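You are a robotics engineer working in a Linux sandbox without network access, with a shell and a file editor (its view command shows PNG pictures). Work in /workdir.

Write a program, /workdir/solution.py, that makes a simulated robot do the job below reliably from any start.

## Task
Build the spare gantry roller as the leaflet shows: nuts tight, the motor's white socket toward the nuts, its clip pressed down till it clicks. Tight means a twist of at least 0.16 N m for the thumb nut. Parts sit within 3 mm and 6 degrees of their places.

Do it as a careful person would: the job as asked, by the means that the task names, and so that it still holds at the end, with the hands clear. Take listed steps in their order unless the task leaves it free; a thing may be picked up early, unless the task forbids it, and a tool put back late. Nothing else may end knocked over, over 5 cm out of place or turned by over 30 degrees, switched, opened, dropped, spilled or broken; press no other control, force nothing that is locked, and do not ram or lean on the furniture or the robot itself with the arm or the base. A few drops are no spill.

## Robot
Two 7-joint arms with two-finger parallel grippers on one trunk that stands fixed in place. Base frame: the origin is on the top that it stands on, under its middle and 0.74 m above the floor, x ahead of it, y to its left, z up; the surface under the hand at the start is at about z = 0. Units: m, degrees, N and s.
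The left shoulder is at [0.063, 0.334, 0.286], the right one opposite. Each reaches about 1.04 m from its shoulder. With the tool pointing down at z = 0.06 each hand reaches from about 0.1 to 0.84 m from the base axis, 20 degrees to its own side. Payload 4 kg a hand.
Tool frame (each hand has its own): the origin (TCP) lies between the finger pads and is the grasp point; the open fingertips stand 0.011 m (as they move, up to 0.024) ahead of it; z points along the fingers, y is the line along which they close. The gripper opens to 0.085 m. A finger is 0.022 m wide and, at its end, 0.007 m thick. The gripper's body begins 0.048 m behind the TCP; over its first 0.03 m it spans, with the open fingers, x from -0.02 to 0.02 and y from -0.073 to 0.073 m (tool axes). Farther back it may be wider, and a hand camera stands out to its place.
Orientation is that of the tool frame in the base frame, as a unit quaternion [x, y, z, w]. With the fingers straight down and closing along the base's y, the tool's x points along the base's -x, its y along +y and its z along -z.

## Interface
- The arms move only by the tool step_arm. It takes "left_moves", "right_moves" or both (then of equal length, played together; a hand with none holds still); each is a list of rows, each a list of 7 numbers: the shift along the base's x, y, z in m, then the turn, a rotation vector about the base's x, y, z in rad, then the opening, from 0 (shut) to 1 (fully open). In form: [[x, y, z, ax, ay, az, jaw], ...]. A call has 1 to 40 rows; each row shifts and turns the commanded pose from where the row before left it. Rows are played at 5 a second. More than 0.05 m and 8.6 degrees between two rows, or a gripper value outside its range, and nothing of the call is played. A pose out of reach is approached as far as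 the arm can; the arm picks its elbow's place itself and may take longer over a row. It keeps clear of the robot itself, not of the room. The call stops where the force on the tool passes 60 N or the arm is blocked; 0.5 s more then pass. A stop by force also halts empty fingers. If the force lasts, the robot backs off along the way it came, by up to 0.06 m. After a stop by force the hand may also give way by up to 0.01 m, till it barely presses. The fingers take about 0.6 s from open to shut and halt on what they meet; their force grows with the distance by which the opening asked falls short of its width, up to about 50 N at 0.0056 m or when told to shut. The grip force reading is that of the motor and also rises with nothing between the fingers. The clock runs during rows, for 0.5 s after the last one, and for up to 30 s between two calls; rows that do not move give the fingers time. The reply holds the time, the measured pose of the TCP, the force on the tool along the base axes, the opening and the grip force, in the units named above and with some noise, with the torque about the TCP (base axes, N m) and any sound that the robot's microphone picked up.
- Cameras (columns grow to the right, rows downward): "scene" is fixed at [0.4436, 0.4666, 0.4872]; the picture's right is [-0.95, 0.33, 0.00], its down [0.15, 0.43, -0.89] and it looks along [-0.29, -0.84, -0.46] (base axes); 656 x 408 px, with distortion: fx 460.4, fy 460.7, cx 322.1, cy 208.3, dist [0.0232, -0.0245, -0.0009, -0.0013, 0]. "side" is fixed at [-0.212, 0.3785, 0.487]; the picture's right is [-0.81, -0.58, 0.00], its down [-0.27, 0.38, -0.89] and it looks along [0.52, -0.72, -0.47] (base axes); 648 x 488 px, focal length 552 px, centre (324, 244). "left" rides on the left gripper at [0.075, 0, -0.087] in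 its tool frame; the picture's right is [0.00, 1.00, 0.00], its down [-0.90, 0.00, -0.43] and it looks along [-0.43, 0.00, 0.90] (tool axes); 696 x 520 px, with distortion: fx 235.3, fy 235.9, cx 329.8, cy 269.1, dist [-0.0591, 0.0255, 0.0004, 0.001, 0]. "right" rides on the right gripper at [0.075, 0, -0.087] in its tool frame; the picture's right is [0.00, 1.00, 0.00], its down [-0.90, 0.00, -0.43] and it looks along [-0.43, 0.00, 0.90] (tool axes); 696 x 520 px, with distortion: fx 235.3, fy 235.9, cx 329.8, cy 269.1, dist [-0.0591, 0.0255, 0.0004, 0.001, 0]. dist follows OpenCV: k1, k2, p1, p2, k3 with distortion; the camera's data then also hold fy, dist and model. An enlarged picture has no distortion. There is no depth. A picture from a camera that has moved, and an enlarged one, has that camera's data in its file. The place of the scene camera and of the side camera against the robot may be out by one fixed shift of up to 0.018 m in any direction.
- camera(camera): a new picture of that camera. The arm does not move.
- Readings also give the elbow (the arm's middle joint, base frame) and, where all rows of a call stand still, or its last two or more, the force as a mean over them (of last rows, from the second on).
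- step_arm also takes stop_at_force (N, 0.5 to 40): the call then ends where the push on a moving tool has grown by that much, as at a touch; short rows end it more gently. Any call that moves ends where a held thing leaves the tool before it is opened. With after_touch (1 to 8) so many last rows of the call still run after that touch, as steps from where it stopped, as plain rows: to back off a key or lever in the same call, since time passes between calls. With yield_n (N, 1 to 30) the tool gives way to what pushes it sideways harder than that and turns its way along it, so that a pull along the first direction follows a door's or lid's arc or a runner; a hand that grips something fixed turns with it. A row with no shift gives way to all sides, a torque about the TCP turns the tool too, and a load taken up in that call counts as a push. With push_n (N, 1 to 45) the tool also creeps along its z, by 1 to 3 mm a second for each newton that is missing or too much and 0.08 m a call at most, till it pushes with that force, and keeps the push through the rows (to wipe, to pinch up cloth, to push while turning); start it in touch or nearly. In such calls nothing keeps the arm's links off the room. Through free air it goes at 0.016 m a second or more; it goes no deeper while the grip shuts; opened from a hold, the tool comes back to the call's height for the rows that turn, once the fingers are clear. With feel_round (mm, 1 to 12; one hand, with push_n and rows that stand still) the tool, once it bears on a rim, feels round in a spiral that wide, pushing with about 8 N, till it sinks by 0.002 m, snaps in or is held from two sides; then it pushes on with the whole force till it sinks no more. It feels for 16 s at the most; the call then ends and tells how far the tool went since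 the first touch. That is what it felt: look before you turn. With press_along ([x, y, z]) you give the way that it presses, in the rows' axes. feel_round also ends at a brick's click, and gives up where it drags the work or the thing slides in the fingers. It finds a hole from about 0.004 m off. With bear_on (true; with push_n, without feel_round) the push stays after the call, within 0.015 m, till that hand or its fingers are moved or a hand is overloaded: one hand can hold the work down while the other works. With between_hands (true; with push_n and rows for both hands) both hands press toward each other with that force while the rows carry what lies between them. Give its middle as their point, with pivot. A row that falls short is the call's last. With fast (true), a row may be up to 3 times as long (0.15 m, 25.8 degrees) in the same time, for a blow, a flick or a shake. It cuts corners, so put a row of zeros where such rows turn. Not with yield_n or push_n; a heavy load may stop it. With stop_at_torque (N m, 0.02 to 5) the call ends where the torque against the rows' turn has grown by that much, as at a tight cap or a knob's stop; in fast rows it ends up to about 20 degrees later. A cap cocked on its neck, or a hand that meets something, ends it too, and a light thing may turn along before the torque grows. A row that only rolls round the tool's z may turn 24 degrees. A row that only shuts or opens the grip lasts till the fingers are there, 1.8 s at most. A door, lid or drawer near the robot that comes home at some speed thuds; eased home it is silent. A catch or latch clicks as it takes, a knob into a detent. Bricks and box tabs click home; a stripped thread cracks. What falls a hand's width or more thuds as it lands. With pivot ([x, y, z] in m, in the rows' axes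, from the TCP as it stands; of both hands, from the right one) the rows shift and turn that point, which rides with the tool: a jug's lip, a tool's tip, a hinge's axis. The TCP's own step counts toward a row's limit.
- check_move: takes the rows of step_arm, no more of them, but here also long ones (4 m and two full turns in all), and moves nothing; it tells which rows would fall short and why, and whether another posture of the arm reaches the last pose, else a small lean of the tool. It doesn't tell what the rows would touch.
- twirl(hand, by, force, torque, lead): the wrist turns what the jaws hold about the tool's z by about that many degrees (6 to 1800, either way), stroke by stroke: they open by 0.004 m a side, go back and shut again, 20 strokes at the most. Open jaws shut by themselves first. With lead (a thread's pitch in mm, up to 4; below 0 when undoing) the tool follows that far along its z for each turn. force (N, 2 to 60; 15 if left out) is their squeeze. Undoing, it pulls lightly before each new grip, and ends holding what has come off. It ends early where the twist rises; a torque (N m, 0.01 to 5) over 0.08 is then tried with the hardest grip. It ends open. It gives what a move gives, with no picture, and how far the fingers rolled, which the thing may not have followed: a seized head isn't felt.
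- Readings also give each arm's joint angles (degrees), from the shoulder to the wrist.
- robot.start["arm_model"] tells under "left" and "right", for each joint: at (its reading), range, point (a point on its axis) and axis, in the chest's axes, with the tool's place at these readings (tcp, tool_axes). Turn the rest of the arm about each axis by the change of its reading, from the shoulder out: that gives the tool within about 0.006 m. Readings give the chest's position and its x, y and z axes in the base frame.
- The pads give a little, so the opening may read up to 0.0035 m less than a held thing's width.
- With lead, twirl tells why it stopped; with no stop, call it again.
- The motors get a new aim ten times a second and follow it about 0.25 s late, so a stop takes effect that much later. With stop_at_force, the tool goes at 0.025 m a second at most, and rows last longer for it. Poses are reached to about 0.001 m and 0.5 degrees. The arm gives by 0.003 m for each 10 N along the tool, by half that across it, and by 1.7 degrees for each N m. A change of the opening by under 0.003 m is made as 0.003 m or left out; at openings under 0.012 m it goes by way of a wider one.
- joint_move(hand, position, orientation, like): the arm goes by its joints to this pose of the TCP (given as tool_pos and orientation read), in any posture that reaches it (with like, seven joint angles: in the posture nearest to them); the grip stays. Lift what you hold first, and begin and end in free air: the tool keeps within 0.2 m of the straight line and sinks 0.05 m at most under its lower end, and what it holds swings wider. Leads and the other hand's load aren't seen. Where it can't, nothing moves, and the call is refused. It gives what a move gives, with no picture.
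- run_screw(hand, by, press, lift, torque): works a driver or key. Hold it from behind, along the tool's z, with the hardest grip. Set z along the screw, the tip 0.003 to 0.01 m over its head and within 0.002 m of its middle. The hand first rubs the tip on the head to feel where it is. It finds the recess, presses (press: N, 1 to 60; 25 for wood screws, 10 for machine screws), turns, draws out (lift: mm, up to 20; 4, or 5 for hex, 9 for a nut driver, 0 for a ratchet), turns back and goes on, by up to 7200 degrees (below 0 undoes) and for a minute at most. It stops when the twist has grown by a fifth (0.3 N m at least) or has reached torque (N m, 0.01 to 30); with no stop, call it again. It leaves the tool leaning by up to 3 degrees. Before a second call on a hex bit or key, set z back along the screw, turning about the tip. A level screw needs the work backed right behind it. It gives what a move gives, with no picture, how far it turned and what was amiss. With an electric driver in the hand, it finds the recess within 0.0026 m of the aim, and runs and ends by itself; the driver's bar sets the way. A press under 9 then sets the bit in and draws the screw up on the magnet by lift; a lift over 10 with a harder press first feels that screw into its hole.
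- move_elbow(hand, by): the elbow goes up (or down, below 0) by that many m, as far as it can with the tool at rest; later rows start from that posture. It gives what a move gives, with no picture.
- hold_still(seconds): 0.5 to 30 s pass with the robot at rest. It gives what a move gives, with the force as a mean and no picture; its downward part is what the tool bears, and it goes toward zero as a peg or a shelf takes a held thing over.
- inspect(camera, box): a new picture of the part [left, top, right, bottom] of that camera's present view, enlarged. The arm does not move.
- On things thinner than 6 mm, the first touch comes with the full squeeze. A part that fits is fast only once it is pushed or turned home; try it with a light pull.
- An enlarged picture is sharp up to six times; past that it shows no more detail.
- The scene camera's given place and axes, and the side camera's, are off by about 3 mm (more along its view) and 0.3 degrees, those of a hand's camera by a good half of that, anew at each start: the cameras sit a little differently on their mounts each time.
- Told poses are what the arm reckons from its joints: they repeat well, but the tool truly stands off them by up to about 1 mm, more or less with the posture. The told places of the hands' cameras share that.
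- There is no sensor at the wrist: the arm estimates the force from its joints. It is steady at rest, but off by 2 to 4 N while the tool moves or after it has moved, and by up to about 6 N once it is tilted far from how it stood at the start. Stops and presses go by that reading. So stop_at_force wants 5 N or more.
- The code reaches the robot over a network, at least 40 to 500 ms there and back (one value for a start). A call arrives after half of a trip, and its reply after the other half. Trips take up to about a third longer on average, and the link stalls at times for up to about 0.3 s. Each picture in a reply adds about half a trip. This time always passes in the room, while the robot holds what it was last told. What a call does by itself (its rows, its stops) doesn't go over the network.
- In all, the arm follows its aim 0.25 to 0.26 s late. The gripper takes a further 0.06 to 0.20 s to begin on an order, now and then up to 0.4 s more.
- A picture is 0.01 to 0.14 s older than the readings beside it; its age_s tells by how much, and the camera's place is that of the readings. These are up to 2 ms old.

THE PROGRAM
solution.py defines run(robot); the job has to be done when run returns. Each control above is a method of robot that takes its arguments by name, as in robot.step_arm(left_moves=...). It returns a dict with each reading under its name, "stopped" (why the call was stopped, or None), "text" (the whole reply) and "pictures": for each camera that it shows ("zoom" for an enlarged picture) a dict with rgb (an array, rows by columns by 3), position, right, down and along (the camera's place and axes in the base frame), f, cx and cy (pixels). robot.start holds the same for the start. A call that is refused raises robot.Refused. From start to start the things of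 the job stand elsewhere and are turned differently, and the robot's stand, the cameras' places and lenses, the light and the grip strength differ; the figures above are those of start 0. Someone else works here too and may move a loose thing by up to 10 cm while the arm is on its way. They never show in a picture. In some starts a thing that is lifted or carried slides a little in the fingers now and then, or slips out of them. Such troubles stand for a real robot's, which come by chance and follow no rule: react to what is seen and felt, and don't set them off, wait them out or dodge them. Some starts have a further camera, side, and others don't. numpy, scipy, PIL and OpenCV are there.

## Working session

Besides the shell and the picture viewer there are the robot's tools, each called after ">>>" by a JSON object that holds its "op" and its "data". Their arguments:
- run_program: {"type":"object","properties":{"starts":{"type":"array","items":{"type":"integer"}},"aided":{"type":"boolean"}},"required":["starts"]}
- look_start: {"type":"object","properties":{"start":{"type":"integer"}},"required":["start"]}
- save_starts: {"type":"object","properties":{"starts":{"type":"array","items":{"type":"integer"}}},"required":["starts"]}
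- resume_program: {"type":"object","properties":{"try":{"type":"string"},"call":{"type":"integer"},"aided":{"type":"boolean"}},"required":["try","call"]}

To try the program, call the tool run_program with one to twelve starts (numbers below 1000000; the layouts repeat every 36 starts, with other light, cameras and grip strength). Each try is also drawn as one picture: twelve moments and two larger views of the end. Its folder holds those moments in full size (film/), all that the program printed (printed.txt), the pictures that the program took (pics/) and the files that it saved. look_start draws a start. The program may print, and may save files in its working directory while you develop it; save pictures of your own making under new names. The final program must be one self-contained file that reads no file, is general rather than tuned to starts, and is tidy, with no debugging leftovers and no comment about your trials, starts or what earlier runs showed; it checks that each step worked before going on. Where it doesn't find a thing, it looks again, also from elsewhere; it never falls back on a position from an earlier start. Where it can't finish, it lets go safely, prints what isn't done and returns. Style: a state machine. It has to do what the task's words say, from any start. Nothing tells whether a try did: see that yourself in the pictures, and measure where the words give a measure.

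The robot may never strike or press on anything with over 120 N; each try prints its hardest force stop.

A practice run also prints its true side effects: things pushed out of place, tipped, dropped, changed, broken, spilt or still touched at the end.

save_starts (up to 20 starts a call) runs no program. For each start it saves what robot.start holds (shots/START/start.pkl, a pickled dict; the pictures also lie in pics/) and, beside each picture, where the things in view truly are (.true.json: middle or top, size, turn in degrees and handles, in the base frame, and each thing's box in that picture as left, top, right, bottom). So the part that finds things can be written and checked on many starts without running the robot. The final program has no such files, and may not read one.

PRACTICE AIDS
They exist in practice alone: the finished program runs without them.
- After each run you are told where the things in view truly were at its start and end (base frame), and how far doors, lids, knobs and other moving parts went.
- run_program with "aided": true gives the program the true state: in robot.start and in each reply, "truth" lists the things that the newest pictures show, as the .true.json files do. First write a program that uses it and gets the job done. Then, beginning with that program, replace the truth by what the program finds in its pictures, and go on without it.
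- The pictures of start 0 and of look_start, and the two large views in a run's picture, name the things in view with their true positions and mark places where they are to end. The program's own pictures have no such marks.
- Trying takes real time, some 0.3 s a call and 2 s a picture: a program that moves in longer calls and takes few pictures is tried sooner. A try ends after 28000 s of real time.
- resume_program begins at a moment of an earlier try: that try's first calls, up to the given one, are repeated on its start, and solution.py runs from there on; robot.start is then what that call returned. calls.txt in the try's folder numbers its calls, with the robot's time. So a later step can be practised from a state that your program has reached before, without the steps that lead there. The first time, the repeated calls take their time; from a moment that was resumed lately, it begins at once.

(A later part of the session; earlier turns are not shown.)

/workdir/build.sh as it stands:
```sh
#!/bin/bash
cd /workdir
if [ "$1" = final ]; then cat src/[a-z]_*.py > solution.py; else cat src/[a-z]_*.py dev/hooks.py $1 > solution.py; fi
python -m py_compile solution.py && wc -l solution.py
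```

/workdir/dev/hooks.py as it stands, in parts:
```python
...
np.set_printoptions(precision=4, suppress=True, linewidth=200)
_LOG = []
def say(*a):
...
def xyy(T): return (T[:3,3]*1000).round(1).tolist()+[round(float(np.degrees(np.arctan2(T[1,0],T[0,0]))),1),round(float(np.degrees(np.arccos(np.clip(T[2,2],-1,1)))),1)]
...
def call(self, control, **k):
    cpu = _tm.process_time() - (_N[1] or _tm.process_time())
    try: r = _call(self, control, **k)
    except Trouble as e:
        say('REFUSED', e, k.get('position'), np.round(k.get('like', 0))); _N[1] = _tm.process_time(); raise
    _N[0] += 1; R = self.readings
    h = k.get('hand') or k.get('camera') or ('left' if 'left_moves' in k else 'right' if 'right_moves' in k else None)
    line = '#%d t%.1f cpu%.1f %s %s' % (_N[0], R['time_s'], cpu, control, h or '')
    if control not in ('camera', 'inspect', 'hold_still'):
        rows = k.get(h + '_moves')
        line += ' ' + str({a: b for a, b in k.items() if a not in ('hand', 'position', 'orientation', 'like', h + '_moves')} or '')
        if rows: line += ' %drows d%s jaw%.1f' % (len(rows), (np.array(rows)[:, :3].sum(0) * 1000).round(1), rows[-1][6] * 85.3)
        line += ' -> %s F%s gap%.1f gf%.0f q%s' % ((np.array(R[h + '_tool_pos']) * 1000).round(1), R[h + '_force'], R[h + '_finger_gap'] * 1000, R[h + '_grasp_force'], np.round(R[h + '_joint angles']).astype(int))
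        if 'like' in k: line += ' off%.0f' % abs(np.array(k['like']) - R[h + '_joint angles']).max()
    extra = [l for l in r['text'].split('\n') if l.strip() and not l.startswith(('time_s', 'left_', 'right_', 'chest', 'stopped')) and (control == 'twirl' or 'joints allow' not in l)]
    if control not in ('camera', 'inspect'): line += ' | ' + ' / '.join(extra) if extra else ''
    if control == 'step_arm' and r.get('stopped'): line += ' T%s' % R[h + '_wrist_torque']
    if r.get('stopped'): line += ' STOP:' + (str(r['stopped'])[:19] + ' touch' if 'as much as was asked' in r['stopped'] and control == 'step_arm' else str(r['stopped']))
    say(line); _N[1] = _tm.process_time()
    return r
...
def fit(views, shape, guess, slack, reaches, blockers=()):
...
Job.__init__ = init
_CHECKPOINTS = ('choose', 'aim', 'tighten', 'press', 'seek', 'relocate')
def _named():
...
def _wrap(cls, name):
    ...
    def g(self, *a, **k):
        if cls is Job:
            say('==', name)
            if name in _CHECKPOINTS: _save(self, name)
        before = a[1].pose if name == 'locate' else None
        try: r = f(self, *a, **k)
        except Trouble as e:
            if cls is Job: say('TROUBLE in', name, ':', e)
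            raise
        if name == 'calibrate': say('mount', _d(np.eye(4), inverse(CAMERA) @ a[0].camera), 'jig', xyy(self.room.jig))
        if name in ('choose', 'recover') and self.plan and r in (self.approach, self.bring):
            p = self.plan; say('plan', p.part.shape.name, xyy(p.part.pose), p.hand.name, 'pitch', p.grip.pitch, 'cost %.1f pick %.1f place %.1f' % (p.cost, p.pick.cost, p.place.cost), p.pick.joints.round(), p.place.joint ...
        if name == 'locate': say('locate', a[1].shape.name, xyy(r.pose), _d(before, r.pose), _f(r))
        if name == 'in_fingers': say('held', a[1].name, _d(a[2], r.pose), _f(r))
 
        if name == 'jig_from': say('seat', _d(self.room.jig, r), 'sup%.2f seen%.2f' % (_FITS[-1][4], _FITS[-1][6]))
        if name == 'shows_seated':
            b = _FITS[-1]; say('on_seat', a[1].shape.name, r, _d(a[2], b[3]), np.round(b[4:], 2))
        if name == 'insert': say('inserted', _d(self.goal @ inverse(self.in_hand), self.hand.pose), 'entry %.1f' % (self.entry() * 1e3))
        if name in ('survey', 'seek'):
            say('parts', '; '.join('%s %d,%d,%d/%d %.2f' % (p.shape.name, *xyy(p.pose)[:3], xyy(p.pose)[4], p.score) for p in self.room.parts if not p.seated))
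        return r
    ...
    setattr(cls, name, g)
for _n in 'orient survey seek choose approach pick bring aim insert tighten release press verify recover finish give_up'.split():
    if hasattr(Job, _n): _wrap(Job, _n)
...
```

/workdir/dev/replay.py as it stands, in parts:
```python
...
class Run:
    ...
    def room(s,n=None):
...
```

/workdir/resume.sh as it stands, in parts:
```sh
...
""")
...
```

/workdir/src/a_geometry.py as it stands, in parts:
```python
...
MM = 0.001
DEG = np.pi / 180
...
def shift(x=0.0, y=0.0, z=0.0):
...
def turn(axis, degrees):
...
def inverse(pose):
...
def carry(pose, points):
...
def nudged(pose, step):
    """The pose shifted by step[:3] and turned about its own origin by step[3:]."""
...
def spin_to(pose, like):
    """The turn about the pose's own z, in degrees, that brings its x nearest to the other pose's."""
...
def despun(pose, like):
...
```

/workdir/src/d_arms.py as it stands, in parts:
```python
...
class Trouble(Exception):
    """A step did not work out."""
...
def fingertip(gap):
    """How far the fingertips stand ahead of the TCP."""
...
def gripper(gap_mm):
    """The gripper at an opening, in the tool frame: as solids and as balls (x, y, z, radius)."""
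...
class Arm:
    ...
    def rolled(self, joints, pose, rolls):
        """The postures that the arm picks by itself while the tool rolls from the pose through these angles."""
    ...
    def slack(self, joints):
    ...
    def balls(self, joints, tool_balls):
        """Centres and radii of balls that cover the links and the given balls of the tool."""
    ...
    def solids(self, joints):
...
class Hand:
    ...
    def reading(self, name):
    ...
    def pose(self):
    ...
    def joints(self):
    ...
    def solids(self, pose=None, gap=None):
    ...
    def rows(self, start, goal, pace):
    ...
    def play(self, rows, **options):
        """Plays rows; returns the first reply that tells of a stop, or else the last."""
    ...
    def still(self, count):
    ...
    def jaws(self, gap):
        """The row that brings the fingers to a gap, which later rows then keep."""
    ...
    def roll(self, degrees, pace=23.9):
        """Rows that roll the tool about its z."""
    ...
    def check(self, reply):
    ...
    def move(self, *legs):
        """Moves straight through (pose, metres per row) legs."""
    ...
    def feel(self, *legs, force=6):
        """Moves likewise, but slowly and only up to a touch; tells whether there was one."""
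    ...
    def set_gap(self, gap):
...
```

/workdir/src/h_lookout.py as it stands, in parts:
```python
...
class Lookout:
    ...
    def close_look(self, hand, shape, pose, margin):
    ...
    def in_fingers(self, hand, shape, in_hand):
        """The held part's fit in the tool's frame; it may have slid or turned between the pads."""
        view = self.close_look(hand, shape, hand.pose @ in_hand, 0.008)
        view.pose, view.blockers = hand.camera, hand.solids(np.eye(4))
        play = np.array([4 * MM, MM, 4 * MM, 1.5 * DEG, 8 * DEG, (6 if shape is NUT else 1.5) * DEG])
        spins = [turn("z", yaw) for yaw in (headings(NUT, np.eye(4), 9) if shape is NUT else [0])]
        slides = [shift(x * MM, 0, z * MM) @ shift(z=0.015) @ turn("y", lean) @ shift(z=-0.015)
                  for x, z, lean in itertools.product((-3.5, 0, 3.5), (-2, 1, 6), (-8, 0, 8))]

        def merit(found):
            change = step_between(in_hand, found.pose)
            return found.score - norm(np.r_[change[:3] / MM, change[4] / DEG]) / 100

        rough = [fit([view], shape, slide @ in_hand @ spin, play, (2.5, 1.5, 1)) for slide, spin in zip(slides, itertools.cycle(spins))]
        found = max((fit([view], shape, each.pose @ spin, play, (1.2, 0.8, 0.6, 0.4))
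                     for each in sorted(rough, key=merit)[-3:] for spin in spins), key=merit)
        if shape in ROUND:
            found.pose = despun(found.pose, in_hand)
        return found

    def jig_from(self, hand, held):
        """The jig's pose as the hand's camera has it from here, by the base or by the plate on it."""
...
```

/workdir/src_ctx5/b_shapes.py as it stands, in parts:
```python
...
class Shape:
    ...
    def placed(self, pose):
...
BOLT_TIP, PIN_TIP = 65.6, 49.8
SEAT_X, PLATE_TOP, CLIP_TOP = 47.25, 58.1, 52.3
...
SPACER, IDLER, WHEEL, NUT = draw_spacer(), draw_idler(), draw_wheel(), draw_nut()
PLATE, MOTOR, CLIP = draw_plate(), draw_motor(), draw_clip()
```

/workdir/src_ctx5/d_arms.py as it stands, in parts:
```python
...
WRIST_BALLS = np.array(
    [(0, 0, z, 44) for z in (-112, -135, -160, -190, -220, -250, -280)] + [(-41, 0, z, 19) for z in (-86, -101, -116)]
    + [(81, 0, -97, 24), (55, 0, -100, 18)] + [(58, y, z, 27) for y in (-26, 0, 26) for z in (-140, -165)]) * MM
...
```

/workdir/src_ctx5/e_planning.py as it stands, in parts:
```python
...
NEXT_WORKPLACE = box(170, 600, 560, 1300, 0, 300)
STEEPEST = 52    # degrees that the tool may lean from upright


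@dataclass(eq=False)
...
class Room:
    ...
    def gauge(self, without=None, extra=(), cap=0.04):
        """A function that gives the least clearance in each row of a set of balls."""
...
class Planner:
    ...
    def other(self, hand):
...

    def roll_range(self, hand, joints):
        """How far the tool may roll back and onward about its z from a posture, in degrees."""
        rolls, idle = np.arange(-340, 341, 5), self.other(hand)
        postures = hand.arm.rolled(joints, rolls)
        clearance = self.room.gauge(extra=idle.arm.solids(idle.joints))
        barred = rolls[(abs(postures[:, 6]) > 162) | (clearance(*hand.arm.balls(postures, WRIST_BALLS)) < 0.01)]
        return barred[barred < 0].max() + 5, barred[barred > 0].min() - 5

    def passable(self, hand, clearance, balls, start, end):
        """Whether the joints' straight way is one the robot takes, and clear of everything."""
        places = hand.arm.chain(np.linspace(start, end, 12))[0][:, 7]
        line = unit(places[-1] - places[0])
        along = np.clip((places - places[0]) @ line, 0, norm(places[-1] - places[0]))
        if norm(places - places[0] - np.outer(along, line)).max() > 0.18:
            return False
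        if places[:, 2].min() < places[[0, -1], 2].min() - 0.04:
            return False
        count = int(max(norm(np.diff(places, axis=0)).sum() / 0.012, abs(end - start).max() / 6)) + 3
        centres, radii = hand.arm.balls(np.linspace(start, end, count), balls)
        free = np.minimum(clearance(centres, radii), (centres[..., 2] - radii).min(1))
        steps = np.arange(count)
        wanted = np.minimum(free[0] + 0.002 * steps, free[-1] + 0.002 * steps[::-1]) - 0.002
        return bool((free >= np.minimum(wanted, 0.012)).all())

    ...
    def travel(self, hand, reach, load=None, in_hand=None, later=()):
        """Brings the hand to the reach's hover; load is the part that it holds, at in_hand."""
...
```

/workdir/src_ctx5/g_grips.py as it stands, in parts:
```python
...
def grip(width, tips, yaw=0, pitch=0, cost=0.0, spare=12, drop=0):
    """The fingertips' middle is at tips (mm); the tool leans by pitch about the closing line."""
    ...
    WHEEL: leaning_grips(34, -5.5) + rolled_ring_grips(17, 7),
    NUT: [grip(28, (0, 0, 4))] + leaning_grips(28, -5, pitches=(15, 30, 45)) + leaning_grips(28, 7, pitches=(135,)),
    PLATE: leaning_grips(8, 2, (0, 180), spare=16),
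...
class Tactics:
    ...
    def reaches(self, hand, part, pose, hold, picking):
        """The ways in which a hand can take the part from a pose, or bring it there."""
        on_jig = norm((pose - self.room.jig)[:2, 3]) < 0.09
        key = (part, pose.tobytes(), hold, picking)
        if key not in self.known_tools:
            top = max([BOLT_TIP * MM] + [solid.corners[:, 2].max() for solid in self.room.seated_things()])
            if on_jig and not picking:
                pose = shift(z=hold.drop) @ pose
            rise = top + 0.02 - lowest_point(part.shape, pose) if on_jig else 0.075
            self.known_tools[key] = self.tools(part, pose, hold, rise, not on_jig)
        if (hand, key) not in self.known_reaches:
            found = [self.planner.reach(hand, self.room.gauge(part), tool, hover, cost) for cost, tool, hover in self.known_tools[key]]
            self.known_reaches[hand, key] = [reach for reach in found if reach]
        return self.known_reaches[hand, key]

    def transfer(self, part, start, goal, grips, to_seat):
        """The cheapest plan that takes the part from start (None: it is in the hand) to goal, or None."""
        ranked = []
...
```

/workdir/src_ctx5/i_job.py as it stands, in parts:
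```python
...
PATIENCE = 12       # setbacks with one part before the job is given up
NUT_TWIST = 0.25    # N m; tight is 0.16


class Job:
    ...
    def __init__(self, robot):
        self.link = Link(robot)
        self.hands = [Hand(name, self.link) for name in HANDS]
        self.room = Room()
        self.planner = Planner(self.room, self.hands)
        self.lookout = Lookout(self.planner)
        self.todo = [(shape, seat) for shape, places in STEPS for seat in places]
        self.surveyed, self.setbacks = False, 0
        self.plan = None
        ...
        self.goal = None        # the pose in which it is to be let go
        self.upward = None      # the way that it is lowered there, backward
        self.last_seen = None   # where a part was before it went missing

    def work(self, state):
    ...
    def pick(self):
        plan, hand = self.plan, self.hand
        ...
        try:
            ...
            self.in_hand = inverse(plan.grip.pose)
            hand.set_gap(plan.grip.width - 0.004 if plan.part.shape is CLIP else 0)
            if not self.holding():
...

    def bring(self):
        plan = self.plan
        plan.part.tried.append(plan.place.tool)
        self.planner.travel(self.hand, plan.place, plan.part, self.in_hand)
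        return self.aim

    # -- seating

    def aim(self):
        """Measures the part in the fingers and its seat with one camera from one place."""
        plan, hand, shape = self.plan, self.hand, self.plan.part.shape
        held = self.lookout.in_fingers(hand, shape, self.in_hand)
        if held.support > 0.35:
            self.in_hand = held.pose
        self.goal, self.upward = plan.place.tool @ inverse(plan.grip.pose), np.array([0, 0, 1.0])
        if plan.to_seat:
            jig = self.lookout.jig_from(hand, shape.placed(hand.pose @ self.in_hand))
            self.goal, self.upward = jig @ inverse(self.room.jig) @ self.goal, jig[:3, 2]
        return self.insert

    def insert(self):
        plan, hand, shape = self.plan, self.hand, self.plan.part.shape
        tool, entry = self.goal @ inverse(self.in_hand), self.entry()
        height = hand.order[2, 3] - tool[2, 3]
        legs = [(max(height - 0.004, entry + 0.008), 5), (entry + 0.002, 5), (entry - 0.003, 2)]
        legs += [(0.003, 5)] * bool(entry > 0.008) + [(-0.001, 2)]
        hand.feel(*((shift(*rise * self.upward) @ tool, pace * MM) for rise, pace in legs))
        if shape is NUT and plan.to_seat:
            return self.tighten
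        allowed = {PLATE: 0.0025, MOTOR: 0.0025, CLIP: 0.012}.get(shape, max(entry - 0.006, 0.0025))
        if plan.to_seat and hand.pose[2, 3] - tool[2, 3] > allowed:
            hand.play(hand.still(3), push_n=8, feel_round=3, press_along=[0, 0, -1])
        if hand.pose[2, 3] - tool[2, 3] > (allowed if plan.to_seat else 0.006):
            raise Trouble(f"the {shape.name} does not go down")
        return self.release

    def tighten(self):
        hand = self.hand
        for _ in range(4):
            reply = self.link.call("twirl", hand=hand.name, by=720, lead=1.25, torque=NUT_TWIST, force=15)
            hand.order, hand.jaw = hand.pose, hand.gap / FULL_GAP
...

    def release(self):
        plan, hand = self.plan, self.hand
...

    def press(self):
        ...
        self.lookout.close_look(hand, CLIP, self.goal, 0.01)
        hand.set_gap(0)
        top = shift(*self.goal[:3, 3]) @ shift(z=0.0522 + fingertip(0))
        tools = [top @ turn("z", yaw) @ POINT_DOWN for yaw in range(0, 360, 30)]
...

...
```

View /workdir/view/a.png

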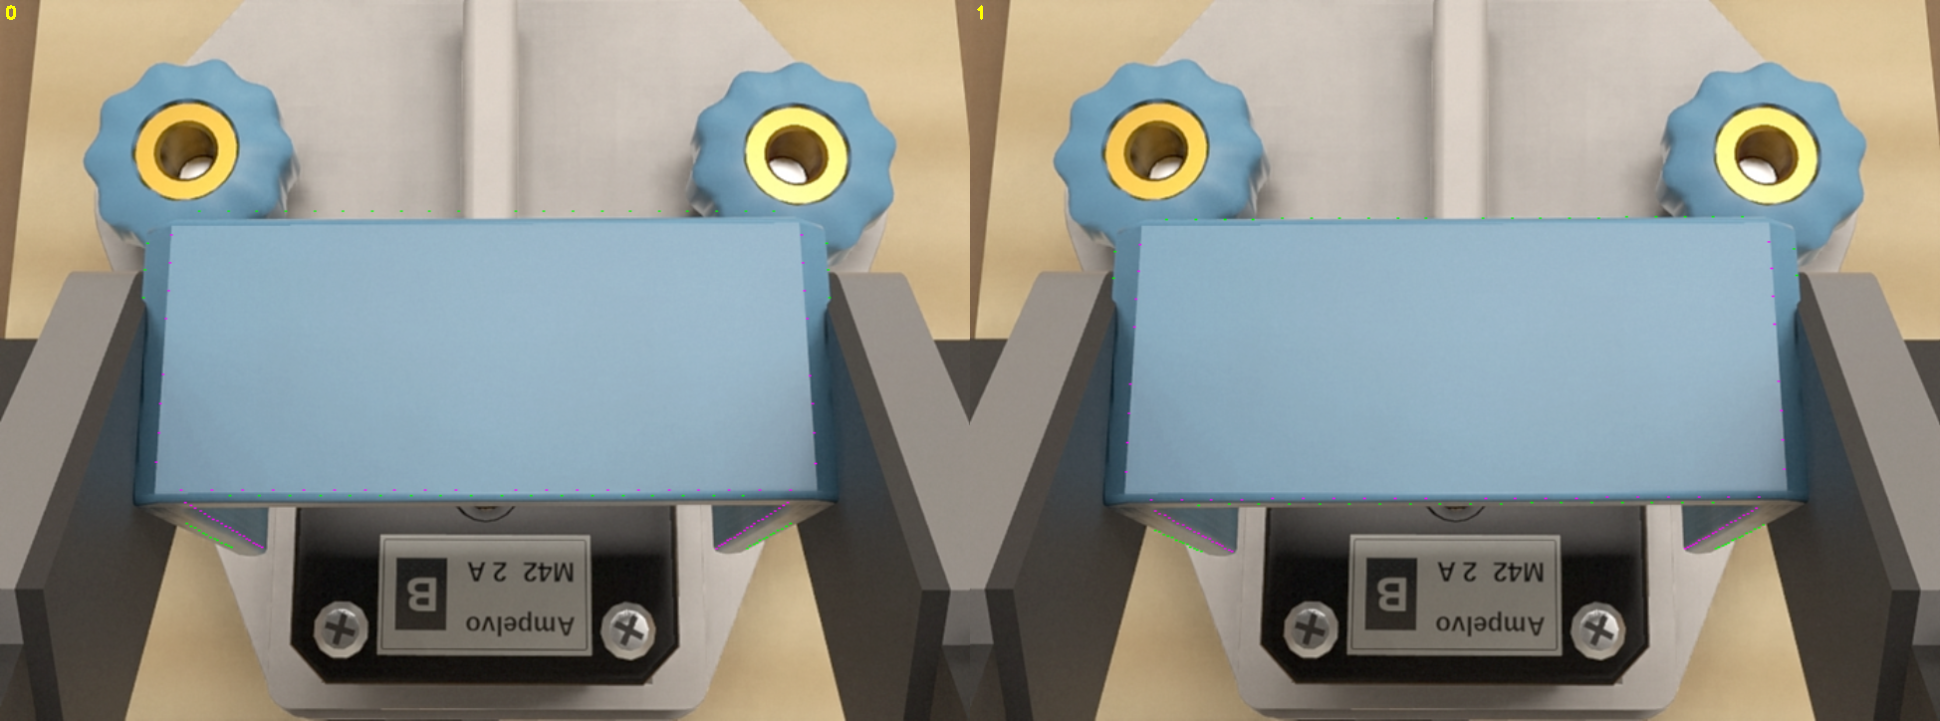

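```bash
cd /workdir && cat > dev/ed.py <<'X'
def sub(f,a,b,n=1):
    f='/workdir/'+f; s=open(f).read(); assert s.count(a)>=1,(f,a); assert n!=1 or s.count(a)==1,(f,a,s.count(a)); open(f,'w').write(s.replace(a,b))
def between(f,a,b,new):
    f='/workdir/'+f; s=open(f).read(); assert s.count(a)==1,(f,a,s.count(a)); i=s.index(a); j=s.index(b,i+1) if b else len(s); open(f,'w').write(s[:i]+new+s[j:])
A,B,C,D,E,F,G,H,I=['src/'+n+'.py' for n in 'a_geometry b_shapes c_vision d_arms e_planning f_bench g_grips h_lookout i_job'.split()]
X
python - <<'X'
import sys; sys.path.insert(0,'dev')
from ed import *
sub(H,"np.array([4 * MM, MM, 4 * MM, 1.5 * DEG, 8 * DEG, (6 if shape is NUT else 1.5) * DEG])","np.array([4 * MM, 0.2 * MM, 4 * MM, 0.6 * DEG, 8 * DEG, (6 if shape is NUT else 0.4) * DEG])")
sub(H,"change[4] / DEG]) / 100","change[4] / DEG]) / 70")
sub(H,"""        found = max((fit([view], shape, each.pose @ spin, play, (1.2, 0.8, 0.6, 0.4))
                     for each in sorted(rough, key=merit)[-3:] for spin in spins), key=merit)
""","""        starts = [in_hand] + [found.pose for found in sorted(rough, key=merit)[-3:]]
        found = max((fit([view], shape, start @ spin, play, (1.2, 0.8, 0.6, 0.4)) for start in starts for spin in spins), key=merit)
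""")
between(E,"    def roll_range","    def passable",'''    def roll_range(self, hand, nut, tool, gap):
        """How far the open hand may roll back and onward from the tool's pose, in degrees."""
        arm, idle = hand.arm, self.other(hand)
        clearance = self.room.gauge(nut, idle.arm.solids(idle.joints))
        middle = arm.rolled(hand.joints, tool, np.linspace(spin_to(tool, hand.pose), 0, 15))[-1]
        ends = []
        for rolls in (np.arange(0, -SWEEP - 1, -5), np.arange(0, SWEEP + 1, 5)):
            postures = arm.rolled(middle, tool, rolls)
            free = ((arm.slack(postures) > 8) & (clearance(*arm.balls(postures, WRIST_BALLS)) > 0.008)
                    & (clearance(*arm.balls(postures, gripper(round(gap / MM))[1])) > 0.7 * MM))
            ends.append(rolls[1:][np.logical_and.accumulate(free[1:])].tolist())
        return min(ends[0], default=0), max(ends[1], default=0)

''')
sub(E,"STEEPEST = 52    # degrees that the tool may lean from upright\n","STEEPEST = 52    # degrees that the tool may lean from upright\nSWEEP = 125      # degrees that it may roll to either side while it turns a nut\n")
sub(G,"NUT: [grip(28, (0, 0, 4))]","NUT: [grip(28, (0, 0, 3))]")
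sub(G,'''            self.known_reaches[hand, key] = [reach for reach in found if reach]
''','''            self.known_reaches[hand, key] = [reach for reach in found if reach]
            if part.shape is NUT and on_jig:
                for reach in self.known_reaches[hand, key]:
                    reach.cost += max(abs(reach.joints[6]) - 50, 0) / 6
''')
sub(I,'''NUT_TWIST = 0.25    # N m; tight is 0.16
''','''NUT_TWIST = 0.3     # N m; tight is 0.16
NUT_TRAVEL = 6.9 * MM
NUT_LEAD = 1.25 * MM / 360
NUT_GAP = 0.035     # of the fingers between two strokes
''')
sub(I,'''        self.upward = None      # the way that it is lowered there, backward
''','''        self.turned = 0         # degrees that the present nut has gone down its bolt
''')
between(I,"    def bring(self):","    def release(self):",'''    def bring(self):
        plan, hand, place = self.plan, self.hand, self.plan.place
        plan.part.tried.append(place.tool)
        sides = (SWEEP, -SWEEP) if plan.part.shape is NUT and plan.to_seat else ()
        later = [hand.arm.rolled(place.joints, place.tool, np.linspace(0, side, 8))[-1] for side in sides]
        self.planner.travel(hand, place, plan.part, self.in_hand, later)
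        return self.aim

    # -- seating

    def aim(self):
        """Measures the part in the fingers and its seat with one camera from one place."""
        plan, hand, shape = self.plan, self.hand, self.plan.part.shape
        held = self.lookout.in_fingers(hand, shape, self.in_hand)
        if held.support > 0.35:
            self.in_hand = held.pose
        self.goal = plan.place.tool @ inverse(plan.grip.pose)
        if plan.to_seat:
            jig = self.lookout.jig_from(hand, shape.placed(hand.pose @ self.in_hand))
            mouth = np.r_[self.goal[:2, 3], BOLT_TIP * MM]
            offset = carry(jig @ inverse(self.room.jig), mouth) - mouth
            self.goal = nudged(self.goal, np.r_[offset, 0, 0, spin_to(self.room.jig, jig) * DEG])
        return self.insert

    def insert(self):
        plan, hand, shape = self.plan, self.hand, self.plan.part.shape
        tool, entry = self.goal @ inverse(self.in_hand), self.entry()
        height = hand.order[2, 3] - tool[2, 3]
        legs = [(max(height - 0.004, entry + 0.008), 5), (entry + 0.002, 5), (entry - 0.003, 2)]
        legs += [(0.003, 5)] * bool(entry > 0.008) + [(-0.001, 2)]
        hand.feel(*((shift(z=rise) @ tool, pace * MM) for rise, pace in legs))
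        if plan.to_seat and shape in (NUT, CLIP):
            return self.start_nut if shape is NUT else self.snap
        allowed = 0.0025 if shape in (PLATE, MOTOR) else max(entry - 0.006, 0.0025)
        if plan.to_seat and hand.pose[2, 3] - tool[2, 3] > allowed:
            hand.play(hand.still(3), push_n=8, feel_round=3, press_along=[0, 0, -1])
        if hand.pose[2, 3] - tool[2, 3] > (allowed if plan.to_seat else 0.006):
            raise Trouble(f"the {shape.name} does not go down")
        return self.release

    def start_nut(self):
        """Turns the held nut about its bolt, with a light push, until it is on the thread."""
        hand = self.hand
        miss = (hand.pose @ self.in_hand)[2, 3] - NUT_TRAVEL - self.goal[2, 3]
        if abs(miss) > 0.003:
            raise Trouble("the nut is not on the bolt's tip")
        self.goal = shift(z=miss) @ self.goal
        onward = self.nut_range()[1]
        pushed = inverse(self.goal) @ shift(z=-1.2 * MM) @ hand.order
        hand.move(*((self.goal @ turn("z", -angle) @ pushed, 0.005) for angle in range(0, onward + 1, 8)))
        self.in_hand, self.turned = None, max(onward, 1)
        hand.set_gap(NUT_GAP)
        return self.run_down

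    def nut_rise(self):
        return max(NUT_TRAVEL - self.turned * NUT_LEAD, 0)

    def nut_range(self):
        lowest = shift(z=max(self.nut_rise() - 2 * SWEEP * NUT_LEAD, 0)) @ self.plan.place.tool
        return self.planner.roll_range(self.hand, self.plan.part, lowest, NUT_GAP)

    def stroke(self, gap, pace, twist, most):
        """Takes a new grip on the nut and turns it on; tells whether the twist rose by so much."""
        hand = self.hand
        back, onward = self.nut_range()
        if onward - back < 40:
            raise Trouble("no room to turn the nut")
        middle = shift(z=self.nut_rise()) @ self.goal @ self.plan.grip.pose
        angle, start = min(onward - back, most), middle @ turn("z", back)
        hand.check(hand.play(hand.roll(back - spin_to(middle, hand.order)) + hand.rows(despun(hand.order, start), start, 0.005)))
        reply = hand.play(hand.jaws(gap) + hand.rows(start, shift(z=-angle * NUT_LEAD) @ start, 0.005)
                          + hand.roll(angle, pace) + hand.still(1), stop_at_torque=twist)
        self.turned += spin_to(middle, hand.pose) - back
        gripped = abs(hand.gap - self.plan.grip.width) < 2.5 * MM
        hand.set_gap(NUT_GAP)
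        if not gripped:
            raise Trouble("the fingers lost the nut")
        return bool(reply["stopped"])

    def run_down(self):
        """Spins the nut down in a light grip, which slips before it can do harm."""
        firm = self.stroke(0.0255, 23.9, 0.12, 2 * SWEEP)
        return self.tighten if firm or self.turned > 1.2 * NUT_TRAVEL / NUT_LEAD else self.run_down

    def tighten(self):
        if self.stroke(0, 5, NUT_TWIST, 60):
            self.turned = 0
            return self.release
        if self.turned > 1.6 * NUT_TRAVEL / NUT_LEAD:
            raise Trouble("the nut does not come tight")
        return self.run_down

    def snap(self):
        """Feels the clip's legs into their slots and pushes it home."""
        hand = self.hand
        reply = hand.play(hand.still(3), push_n=40, feel_round=3, press_along=[0, 0, -1])
        if (hand.pose @ self.in_hand)[2, 3] - self.goal[2, 3] > 0.0065:
            raise Trouble("the clip does not go down")
        return self.release

''')
sub(I,"hand.set_gap(plan.grip.width - 0.004 if plan.part.shape is CLIP else 0)","hand.set_gap(0)")
sub(I,"shift(z=0.0522 + fingertip(0))","shift(z=CLIP_TOP * MM + fingertip(0))")
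f='dev/hooks.py'
sub(f,"insert tighten release","insert start_nut run_down tighten snap release")
sub(f,"_CHECKPOINTS = ('choose', 'aim', 'tighten', 'press', 'seek', 'relocate')","_CHECKPOINTS = ('choose', 'aim', 'tighten', 'snap', 'press', 'seek', 'relocate')")
sub(f,"        if name == 'insert':","        if name in ('run_down', 'tighten', 'start_nut'): say('turned %.0f real %.0f' % (self.turned, _tm.time() - _T0), xyy(self.hand.order))\n        if name == 'insert':")
sub(f,"_LOG = []","_LOG = []; _T0 = _tm.time()")
sub(f,"if control == 'step_arm' and r.get('stopped'): line","if control == 'step_arm' and (r.get('stopped') or 'stop_at_torque' in k): line")
X
python dev/t10.py 015 clip motor plate spacer
cat > dev/x3.py <<'X'
def _go(job, state):
    def note(s): 
        h = job.hand; say('NOTE', s, 'real %.0f' % (_tm.time() - _T0), 'T', h.reading('wrist_torque'), 'F', h.reading('force'), 'yaw %.1f' % xyy(h.pose)[3], 'ord %.1f' % xyy(h.order)[3], 'gap %.1f' % (h.gap * 1e3))
    for h, off in zip(job.hands, ([-0.9, 0.2, 0.6, 0.04, -0.09, 0.05], [0.8, -0.13, 1.8, 0.04, -0.08, 0.06])):
        h.offset = -np.array(off) / _U; h.camera = CAMERA; h.calibrated = False
        h.first_view.__dict__.pop('eye', None)
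    job.turned = 0; job.plan = None
    state = job.choose
    while state != job.tighten: state = state()
    hand = job.hand
    job.lookout.close_look(hand, NUT, job.goal, 0.01)
    back, onward = job.nut_range(); middle = job.goal @ job.plan.grip.pose; start = middle @ turn('z', back)
    hand.play(hand.roll(back - spin_to(middle, hand.order)) + hand.rows(despun(hand.order, start), start, 0.005)); note('back')
    hand.set_gap(0); note('gripped')
    for k in range(12):
        r = hand.play(hand.roll(3 if k < 6 else 6) + hand.still(2)); note('turn')
        if 'crack' in r['text']: break
    hand.set_gap(NUT_GAP); note('open')
    job.lookout.close_look(hand, NUT, job.goal, 0.01)
    job.turned = 0
    state = job.release()
    state()
    job.todo = job.todo[2:]
    job.work(job.choose)
X
./resume.sh 015 189 dev/x3.py
```

```text
57 spacer 15.0 [ 0.5 -0.1  1.8 -0.1  0.3 -0. ] 0.72 0.65 0.85 0.4s | old  [-0.5 -0.  -0.1 -0.3  0.2 -0.1] sup0.72 col0.64 seen0.88
70 spacer 0.0 [ 1.5 -0.1  1.3  0.   0.3  0. ] 0.75 0.28 0.83 0.4s | old  [ 0.4 -0.1 -0.4  0.6  0.1  0. ] sup0.71 col0.28 seen0.88
82 spacer 0.0 [ 0.1 -0.1  1.8 -0.1  0.  -0. ] 0.77 0.12 0.83 0.3s | old  [-0.9 -0.1 -0.  -0.4 -0.1  0. ] sup0.76 col0.11 seen0.83
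133 spacer 0.0 [ 1.8 -0.1  1.1  0.1  0.2  0. ] 0.64 0.56 0.83 0.4s | old  [ 1.1 -0.2 -1.2  0.9  0.3  0. ] sup0.63 col0.56 seen0.88
145 spacer 0.0 [-0.1 -0.1  1.5  0.  -0.1 -0. ] 0.69 0.53 0.83 0.4s | old  [-1.1  0.  -0.3 -0.4 -0.1  0. ] sup0.64 col0.53 seen0.85
163 spacer -45.0 [ 1.  -0.1  1.4 -0.2 -0.3  0.2] 0.70 0.93 0.86 0.4s | old  [ 0.4  0.7  0.2 -0.2  6.   0.2] sup0.54 col0.85 seen0.89
183 plate 0.0 [-1.  -0.1  1.6  0.1  0.2  0.1] 0.80 1.00 0.86 0.5s | old  [-2.  -0.1 -0.4  0.1 -0.1  0. ] sup0.78 col1.00 seen0.86
277 motor 0.0 [-1.4  0.1  0.8 -0.5  0.3  0.1] 0.84 0.81 0.94 0.4s | old  [-2.5  0.2 -0.4 -0.5  0.1  0.1] sup0.64 col0.90 seen0.94
293 clip 45.0 [-0.2 -0.1  1.7  0.2  0.4 -0.2] 0.74 1.00 0.90 0.4s | old  [ 0.4  2.   7.1 -0.8  6.3 -0.9] sup0.86 col1.00 seen0.93
runs/015_start3/cp_189_choose.z
2298 solution.py
```

>>> {"op": "resume_program", "data": {"try": "015_start3", "call": 189}}

```text
start 3: the program ran to its end; ended at 976 s after 194 calls; force stops 0; side effects: none; picture: runs/018_start3/film.png
truly, at the start (base frame, m): spacer middle [0.462, 0.136, 0.005], turned -115.0 degrees; spacer middle [0.427, 0.062, 0.005], turned -155.0 degrees; grooved wheel middle [0.222, 0.114, 0.007], turned 111.0 degrees; spacer middle [0.046, 0.132, 0.005], turned 176.0 degrees; spacer middle [0.059, 0.258, 0.005], turned 132.0 degrees; grooved wheel middle [0.309, 0.229, 0.007], turned 157.0 degrees; spacer middle [0.178, -0.1, 0.005], turned -132.0 degrees; spacer middle [0.248, 0.166, 0.005], turned -14.0 degrees; grooved wheel middle [0.334, 0.352, 0.007], turned 64.0 degrees; belt idler middle [0.425, 0.201, 0.006], turned -166.0 degrees; belt idler middle [0.079, 0.055, 0.006], turned -67.0 degrees; motor plate middle [0.375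, -0.2, 0.019], turned 14.0 degrees; stepper motor middle [0.245, -0.52, 0.038], turned -109.0 degrees; thumb nut middle [0.518, -0.405, 0.009], turned -84.0 degrees; thumb nut middle [0.181, -0.291, 0.009], turned 17.0 degrees; thumb nut middle [0.266, -0.311, 0.009], turned -158.0 degrees
truly, at the end (base frame, m): grooved wheel middle [0.281, 0.012, 0.033], turned 89.0 degrees; grooved wheel middle [0.281, -0.072, 0.033], turned 125.0 degrees; grooved wheel middle [0.23, -0.03, 0.033], turned 21.0 degrees; motor plate middle [0.285, -0.029, 0.064], turned -90.0 degrees; stepper motor middle [0.328, -0.029, 0.065], turned -90.0 degrees; thumb nut middle [0.281, 0.012, 0.072], turned -82.0 degrees; thumb nut middle [0.181, -0.291, 0.009], turned 17.0 degrees; thumb nut middle [0.266, -0.311, 0.009], turned -158.0 degrees; motor clip middle [0.387, -0.505, 0.01], turned 106.0 degrees; plate rest middle [0.29, -0.168, 0.007], turned -82.0 degrees; bolt plate middle [0.284, -0.03, 0.036], turned -90.0 degrees; motor block middle [0.26, -0.395, 0.015], turned -90.0 degrees; roller leaflet middle [0.597, -0.064, 0.133], turned -93.0 degrees
verify: the motor is not on its seat
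choose: no way to take a motor
approach: the motor is not where it was
approach: the motor is not where it was
choose: no way to take a motor
choose: no way to take a motor
choose: no way to take a motor
choose: no way to take a motor
choose: no way to take a motor
choose: no way to take a motor
choose: no way to take a motor
choose: no way to take a motor
Not done: motor, clip
```

```bash
cd /workdir; ls runs | tail -3; sed -n 1,150p runs/018_start3/log.txt | cut -c1-260 | grep -v joint_move
```

```text
015_start3
016_start3
018_start3
== choose
plan nut [520.7, -402.2, 9.0, 6.6, 0.3] right pitch 0 cost 19.1 pick 1.5 place 2.8 [ -9.  34.  -0.  99.   0.  47. -14.] [ 57.  27.  -0. 109.   0.  45.  48.] 
== approach
#191 t436.4 cpu0.0 hold_still 
#192 t436.4 cpu0.0 inspect right
#194 t444.8 cpu0.0 hold_still 
#195 t444.8 cpu0.0 inspect right
#197 t453.2 cpu0.0 hold_still 
#198 t453.2 cpu0.0 inspect right
mount [ 0.7 -0.   2.6 -0.1  0.  -0. ] jig [280.5, -28.4, 0.0, 0.1, 0.1]
#199 t455.1 cpu0.1 step_arm right  2rows d[0. 0. 0.] jaw40.0 -> [282.2 -27.4 200. ] F[-0.6, -2.1, 2.2] gap40.0 gf0 q[ 53  16  -1 109   1  55 114]
#202 t463.8 cpu0.0 inspect right
locate nut [519.4, -403.6, 9.4, 6.6, 0.2] [-1.3 -1.5  0.4  0.1  0.1  0. ] sup0.88 col0.98 seen1.00
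== pick
#203 t468.4 cpu0.1 step_arm right {'stop_at_force': 8} 17rows d[ -1.2  -1.5 -74.6] jaw40.0 -> [ 519.7 -403.3   35.8] F[0.3, -1.5, 2.1] gap40.0 gf0 q[ -9  42   0 102  -1  36 -13]
#204 t469.7 cpu0.0 step_arm right  2rows d[0. 0. 0.] jaw0.0 -> [ 519.6 -403.2   35.7] F[0.3, -1.3, 2.1] gap28.5 gf37 q[ -9  42   0 102  -1  36 -13]
#205 t471.9 cpu0.0 step_arm right  7rows d[ 0.2 -0.2 90. ] jaw0.0 -> [ 519.2 -403.3  126.2] F[0.5, -0.2, -0.6] gap28.5 gf37 q[ -9  32   1  98  -1  49 -14]
== bring
== aim
#209 t478.6 cpu0.0 inspect right
held nut [-0.3 -0.2 -0.  -0.1 -0.3  0. ] sup0.77 col0.92 seen0.97
#210 t478.6 cpu0.6 inspect right
seat [-1.1 -1.1 -0.1  0.2  0.9 -0.2] sup0.74 seen0.65
== insert
#211 t483.0 cpu0.1 step_arm right {'stop_at_force': 6} 13rows d[  0.2  -1.2 -35. ] jaw0.0 -> [281.4  13.4 100.4] F[-0.8, -0.4, 2.9] gap28.5 gf37 q[ 56  30  -2 111   2  39  46] T[0.05, -0.3, 0.1] STOP:stopped in row 11 ( touch
inserted [-0.5  0.6  6.1 -0.  -0.3 -0.1] entry 6.8
== start_nut
#212 t487.2 cpu0.3 step_arm right  16rows d[-0.1 -0.4 -1.2] jaw0.0 -> [280.6  13.   99.6] F[-2.1, 0.5, 2.7] gap28.5 gf37 q[ 78  32  30 112 -24  42 -49]
#213 t488.7 cpu0.0 step_arm right  2rows d[0. 0. 0.] jaw35.0 -> [282.   13.4  99.2] F[-0.2, 0.3, -0.2] gap35.2 gf0 q[ 79  32  31 112 -23  42 -50]
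turned 125 real 101 [281.8, 12.3, 99.2, -14.9, 179.7]
== run_down
#214 t493.2 cpu0.2 step_arm right  12rows d[-0.1  0.2  0.8] jaw35.0 -> [281.6  13.3 100.1] F[0.0, -0.4, 0.8] gap35.2 gf0 q[ 15  54 -73 109  59  66 119]
#215 t497.8 cpu0.0 step_arm right {'stop_at_torque': 0.12} 14rows d[ 0.   0.  -0.9] jaw25.5 -> [281.3  12.8  99.3] F[-2.8, -3.2, 0.2] gap28.5 gf17 q[102  50  74 112 -55  64 -24] T[-0.1, -0.11, -0.04]
#216 t499.1 cpu0.0 step_arm right  2rows d[0. 0. 0.] jaw35.0 -> [282.   13.3  99.5] F[-1.4, 0.0, 1.3] gap34.8 gf0 q[102  50  74 113 -56  64 -23]
turned 375 real 148 [281.7, 12.6, 99.1, -19.9, 179.9]
== run_down
#217 t502.9 cpu0.2 step_arm right  11rows d[-0.  0. -0.] jaw35.0 -> [282.7  13.2  99. ] F[1.2, -0.9, 1.8] gap34.8 gf0 q[ 13  64 -84 109  67  77  92]
#218 t505.6 cpu0.0 step_arm right {'stop_at_torque': 0.12} 13rows d[ 0.   0.  -0.8] jaw25.5 -> [281.7  13.1  98.1] F[-0.4, -0.5, 1.1] gap27.2 gf18 q[ 26  39 -47 110  38  48  58] T[-0.14, -0.19, -0.16] STOP:stopped in row 6 (right hand): the torque grew by the 
#219 t506.9 cpu0.0 step_arm right  2rows d[0. 0. 0.] jaw35.0 -> [281.7  13.1  98. ] F[0.0, 0.0, 0.6] gap34.8 gf0 q[ 26  39 -47 110  38  48  58]
turned 435 real 178 [281.7, 13.1, 98.1, 150.1, 179.6]
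#220 t506.9 cpu0.0 inspect right
#221 t509.5 cpu0.2 step_arm right  5rows d[ 0.  -0.5 -4.6] jaw35.0 -> [282.4  12.4  93.4] F[-0.5, 0.4, 1.2] gap34.8 gf0 q[ 14  60 -78 110  64  71 115]
NOTE back real 181 T [-0.11 -0.08 -0.05] F [-0.5  0.4  1.2] yaw -129.8 ord -129.9 gap 34.8
#222 t510.9 cpu0.0 step_arm right  2rows d[0. 0. 0.] jaw0.0 -> [282.3  12.6  93.5] F[-0.2, 0.3, 1.8] gap28.0 gf36 q[ 14  60 -78 109  64  71 115]
NOTE gripped real 188 T [-0.07 -0.06 -0.04] F [-0.2  0.3  1.8] yaw -129.8 ord -129.9 gap 28.0
#223 t512.2 cpu0.0 step_arm right  3rows d[0. 0. 0.] jaw0.0 -> [282.2  12.6  93.5] F[-1.6, -0.3, 2.7] gap28.0 gf37 q[ 14  60 -78 110  64  70 112]
NOTE turn real 201 T [-0.07 -0.33  0.06] F [-1.6 -0.3  2.7] yaw -132.6 ord -132.9 gap 28.0
#224 t513.6 cpu0.0 step_arm right  3rows d[0. 0. 0.] jaw0.0 -> [282.2  12.6  93.5] F[0.0, -0.2, 3.0] gap28.0 gf36 q[ 14  59 -77 110  63  70 110]
NOTE turn real 213 T [-0.13 -0.11  0.02] F [ 0.  -0.2  3. ] yaw -135.7 ord -135.9 gap 28.0
#225 t514.9 cpu0.0 step_arm right  3rows d[0. 0. 0.] jaw0.0 -> [282.2  12.6  93.5] F[0.3, -0.1, 1.5] gap28.0 gf37 q[ 14  58 -77 110  63  69 107]
NOTE turn real 224 T [0.04 0.11 0.05] F [ 0.3 -0.1  1.5] yaw -138.9 ord -138.9 gap 28.0
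#226 t516.2 cpu0.0 step_arm right  3rows d[0. 0. 0.] jaw0.0 -> [282.2  12.6  93.4] F[0.2, 1.5, 1.6] gap28.0 gf37 q[ 14  58 -76 110  62  68 104]
NOTE turn real 236 T [-0.15 -0.04 -0.01] F [0.2 1.5 1.6] yaw -141.7 ord -141.9 gap 28.0
#227 t517.6 cpu0.0 step_arm right  3rows d[0. 0. 0.] jaw0.0 -> [282.2  12.6  93.4] F[1.3, -0.1, 2.3] gap28.0 gf37 q[ 14  58 -76 110  62  68 102]
NOTE turn real 248 T [-0.17  0.07 -0.02] F [ 1.3 -0.1  2.3] yaw -144.7 ord -144.9 gap 28.0
#228 t518.9 cpu0.0 step_arm right  3rows d[0. 0. 0.] jaw0.0 -> [282.2  12.7  93.4] F[0.3, -1.3, 1.7] gap28.0 gf37 q[ 14  57 -75 110  62  67  99]
NOTE turn real 260 T [0.13 0.01 0.03] F [ 0.3 -1.3  1.7] yaw -147.8 ord -147.9 gap 28.0
#229 t520.3 cpu0.0 step_arm right  3rows d[0. 0. 0.] jaw0.0 -> [282.3  12.7  93.4] F[0.6, 1.1, 1.5] gap28.0 gf37 q[ 14  57 -74 110  61  67  93]
NOTE turn real 272 T [-0.21  0.    0.11] F [0.6 1.1 1.5] yaw -153.7 ord -153.9 gap 28.0
#230 t521.6 cpu0.0 step_arm right  3rows d[0. 0. 0.] jaw0.0 -> [282.2  12.7  93.4] F[1.0, -0.3, 2.1] gap28.0 gf36 q[ 14  56 -73 110  60  66  88]
NOTE turn real 283 T [-0.07  0.1   0.06] F [ 1.  -0.3  2.1] yaw -159.6 ord -159.9 gap 28.0
#231 t523.0 cpu0.0 step_arm right  3rows d[0. 0. 0.] jaw0.0 -> [282.2  12.7  93.4] F[-0.5, -1.1, 1.4] gap28.0 gf37 q[ 15  55 -72 110  59  64  82]
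NOTE turn real 294 T [ 0.1  -0.22 -0.07] F [-0.5 -1.1  1.4] yaw -165.9 ord -165.9 gap 28.0
#232 t524.3 cpu0.0 step_arm right  3rows d[0. 0. 0.] jaw0.0 -> [282.2  12.7  93.3] F[-0.6, -0.6, 2.3] gap28.0 gf37 q[ 15  54 -71 110  59  63  77]
NOTE turn real 305 T [-0.02 -0.01 -0.02] F [-0.6 -0.6  2.3] yaw -171.7 ord -171.9 gap 28.0
#233 t525.6 cpu0.0 step_arm right  3rows d[0. 0. 0.] jaw0.0 -> [282.2  12.7  93.3] F[-0.5, 0.8, -0.4] gap28.0 gf37 q[ 15  53 -70 110  58  62  72]
NOTE turn real 317 T [-0.17 -0.09 -0.1 ] F [-0.5  0.8 -0.4] yaw -177.9 ord -177.9 gap 28.0
#234 t527.0 cpu0.0 step_arm right  3rows d[0. 0. 0.] jaw0.0 -> [282.2  12.8  93.3] F[-1.8, 0.1, 2.5] gap28.0 gf37 q[ 16  52 -68 110  57  61  67]
NOTE turn real 328 T [-0.04 -0.19  0.02] F [-1.8  0.1  2.5] yaw 176.2 ord 176.1 gap 28.0
#235 t528.3 cpu0.0 step_arm right  2rows d[0. 0. 0.] jaw35.0 -> [282.2  12.8  93.3] F[-1.7, -0.1, 2.3] gap34.5 gf0 q[ 16  52 -68 110  57  61  67]
NOTE open real 334 T [ 0.03 -0.21  0.04] F [-1.7 -0.1  2.3] yaw 176.2 ord 176.1 gap 34.5
#236 t528.3 cpu0.0 inspect right
== release
#237 t530.1 cpu0.0 step_arm right  2rows d[0. 0. 0.] jaw40.0 -> [282.2  12.8  93.3] F[-1.6, 0.0, 2.2] gap39.5 gf0 q[ 16  52 -68 110  57  61  67]
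#238 t531.6 cpu0.0 step_arm right  4rows d[ 0.   0.  54.8] jaw40.0 -> [281.7  12.2 148.5] F[0.8, -0.1, 0.1] gap39.5 gf0 q[ 13  48 -74 106  50  67  71]
== verify
#239 t531.6 cpu0.0 inspect right
on_seat nut True [ 1.7 -1.   3.9  0.1 -0.1  7.5] [0.77 1.   1.  ]
== choose
plan motor [249.7, -519.8, 27.6, -18.4, 0.0] right pitch 0 cost 10.3 pick 3.6 place 0.1 [-45.  10.  -0. 131.   0.  39.  27.] [ 48.  22.  -0. 107.   0.  51. -48.] 
== approach
#240 t533.5 cpu0.2 step_arm right  2rows d[0. 0. 0.] jaw62.0 -> [281.3  12.5 148. ] F[1.3, 0.3, 0.8] gap61.5 gf0 q[ 13  48 -74 106  50  67  71]
#242 t537.8 cpu0.0 inspect right
locate motor [248.5, -521.0, 28.0, -18.4, 0.3] [-1.2 -1.2  0.5 -0.  -0.2 -0. ] sup0.83 col1.00 seen1.00
== pick
#243 t542.4 cpu0.1 step_arm right {'stop_at_force': 8} 17rows d[ -1.4  -1.1 -74.5] jaw62.0 -> [ 248.2 -520.6   71. ] F[-0.3, -0.1, 2.9] gap61.5 gf0 q[-46  22   0 138  -1  20  28]
#244 t543.9 cpu0.0 step_arm right  2rows d[0. 0. 0.] jaw0.0 -> [ 248.3 -520.6   71. ] F[0.2, -0.3, 3.1] gap42.0 gf37 q[-46  22   0 138  -1  20  28]
#245 t546.2 cpu0.0 step_arm right  7rows d[-0.3  0.1 90. ] jaw0.0 -> [ 248.2 -520.4  160.4] F[-1.0, -2.0, -1.9] gap42.0 gf37 q[-46   8   0 130   0  42  28]
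== bring
== aim
#247 t551.3 cpu0.0 inspect right
held motor [ 0.4  0.1 -0.3 -0.8 -0.1  0.1] sup0.84 col0.82 seen0.94
#248 t551.3 cpu0.3 inspect right
seat [-0.5  0.1  0.   0.1  0.7 -0.2] sup0.85 seen0.46
== insert
#249 t557.1 cpu0.0 step_arm right {'stop_at_force': 6} 20rows d[ -0.3  -0.7 -66.9] jaw0.0 -> [327.8 -28.3 101. ] F[-0.5, -0.4, 1.1] gap42.0 gf37 q[ 47  29  -1 112   0  38 -48]
inserted [0.2 0.6 0.1 0.1 0.1 0.1] entry 9.2
== release
#250 t558.6 cpu0.0 step_arm right  2rows d[0. 0. 0.] jaw62.0 -> [327.8 -28.5 100. ] F[-0.7, -1.8, 1.8] gap61.5 gf0 q[ 47  29  -1 112   0  38 -48]
#251 t560.8 cpu0.0 step_arm right  7rows d[ 0.   0.  86.9] jaw62.0 -> [327.1 -28.7 187.6] F[-0.2, -1.5, -0.1] gap61.5 gf0 q[ 47  20  -1 106   0  54 -48]
== verify
#252 t560.8 cpu0.0 inspect right
on_seat motor False [ 2.5  0.4 -1.9  0.2  0.3  0.3] [0.24 0.83 0.89]
#254 t567.9 cpu0.0 hold_still 
#255 t567.9 cpu0.0 inspect right
on_seat motor False [ 3.3  2.1 -0.5  0.2  0.3  4.9] [0.2  0.91 0.88]
#257 t575.1 cpu0.0 hold_still 
#258 t575.1 cpu0.0 inspect right
on_seat motor False [ 2.5  0.6 -2.5  0.  -0.3 89.8] [0.25 0.88 0.89]
TROUBLE in verify : the motor is not on its seat
== recover
== choose
== seek
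#259 t577.5 cpu0.7 step_arm right  2rows d[0. 0. 0.] jaw85.3 -> [328.  -27.9 169.8] F[0.3, -0.1, 1.0] gap85.3 gf0 q[ 48  22   0 107   0  51 -48]
#261 t579.0 cpu0.0 camera right
#262 t579.0 cpu0.0 inspect right
parts nut 182,-289,8/0 0.59; nut 266,-308,8/0 0.60; clip 364,-510,10/89 0.87; motor 292,-155,21/90 0.41
== choose
TROUBLE in choose : no way to take a motor
== recover
== choose
== seek
#264 t589.9 cpu0.0 camera right
#265 t589.9 cpu0.0 inspect right
#267 t596.3 cpu0.0 camera right
#268 t596.3 cpu0.0 inspect right
#269 t596.3 cpu4.6 inspect right
#271 t606.7 cpu0.0 camera right
#272 t606.7 cpu0.0 inspect right
#273 t606.7 cpu4.1 inspect right
#274 t606.7 cpu2.7 inspect right
parts nut 182,-289,8/0 0.59; nut 266,-308,8/0 0.60; clip 364,-510,10/89 0.87; motor 319,-136,76/90 0.42
== choose
plan motor [319.3, -136.1, 76.5, 8.2, 90.3] right pitch 45 cost 32.8 pick 0.9 place 6.9 [-10.  22.   2. 131. -52.  59. -29.] [  83.   58.   42.   68.   -5.   98. -134.] 
```

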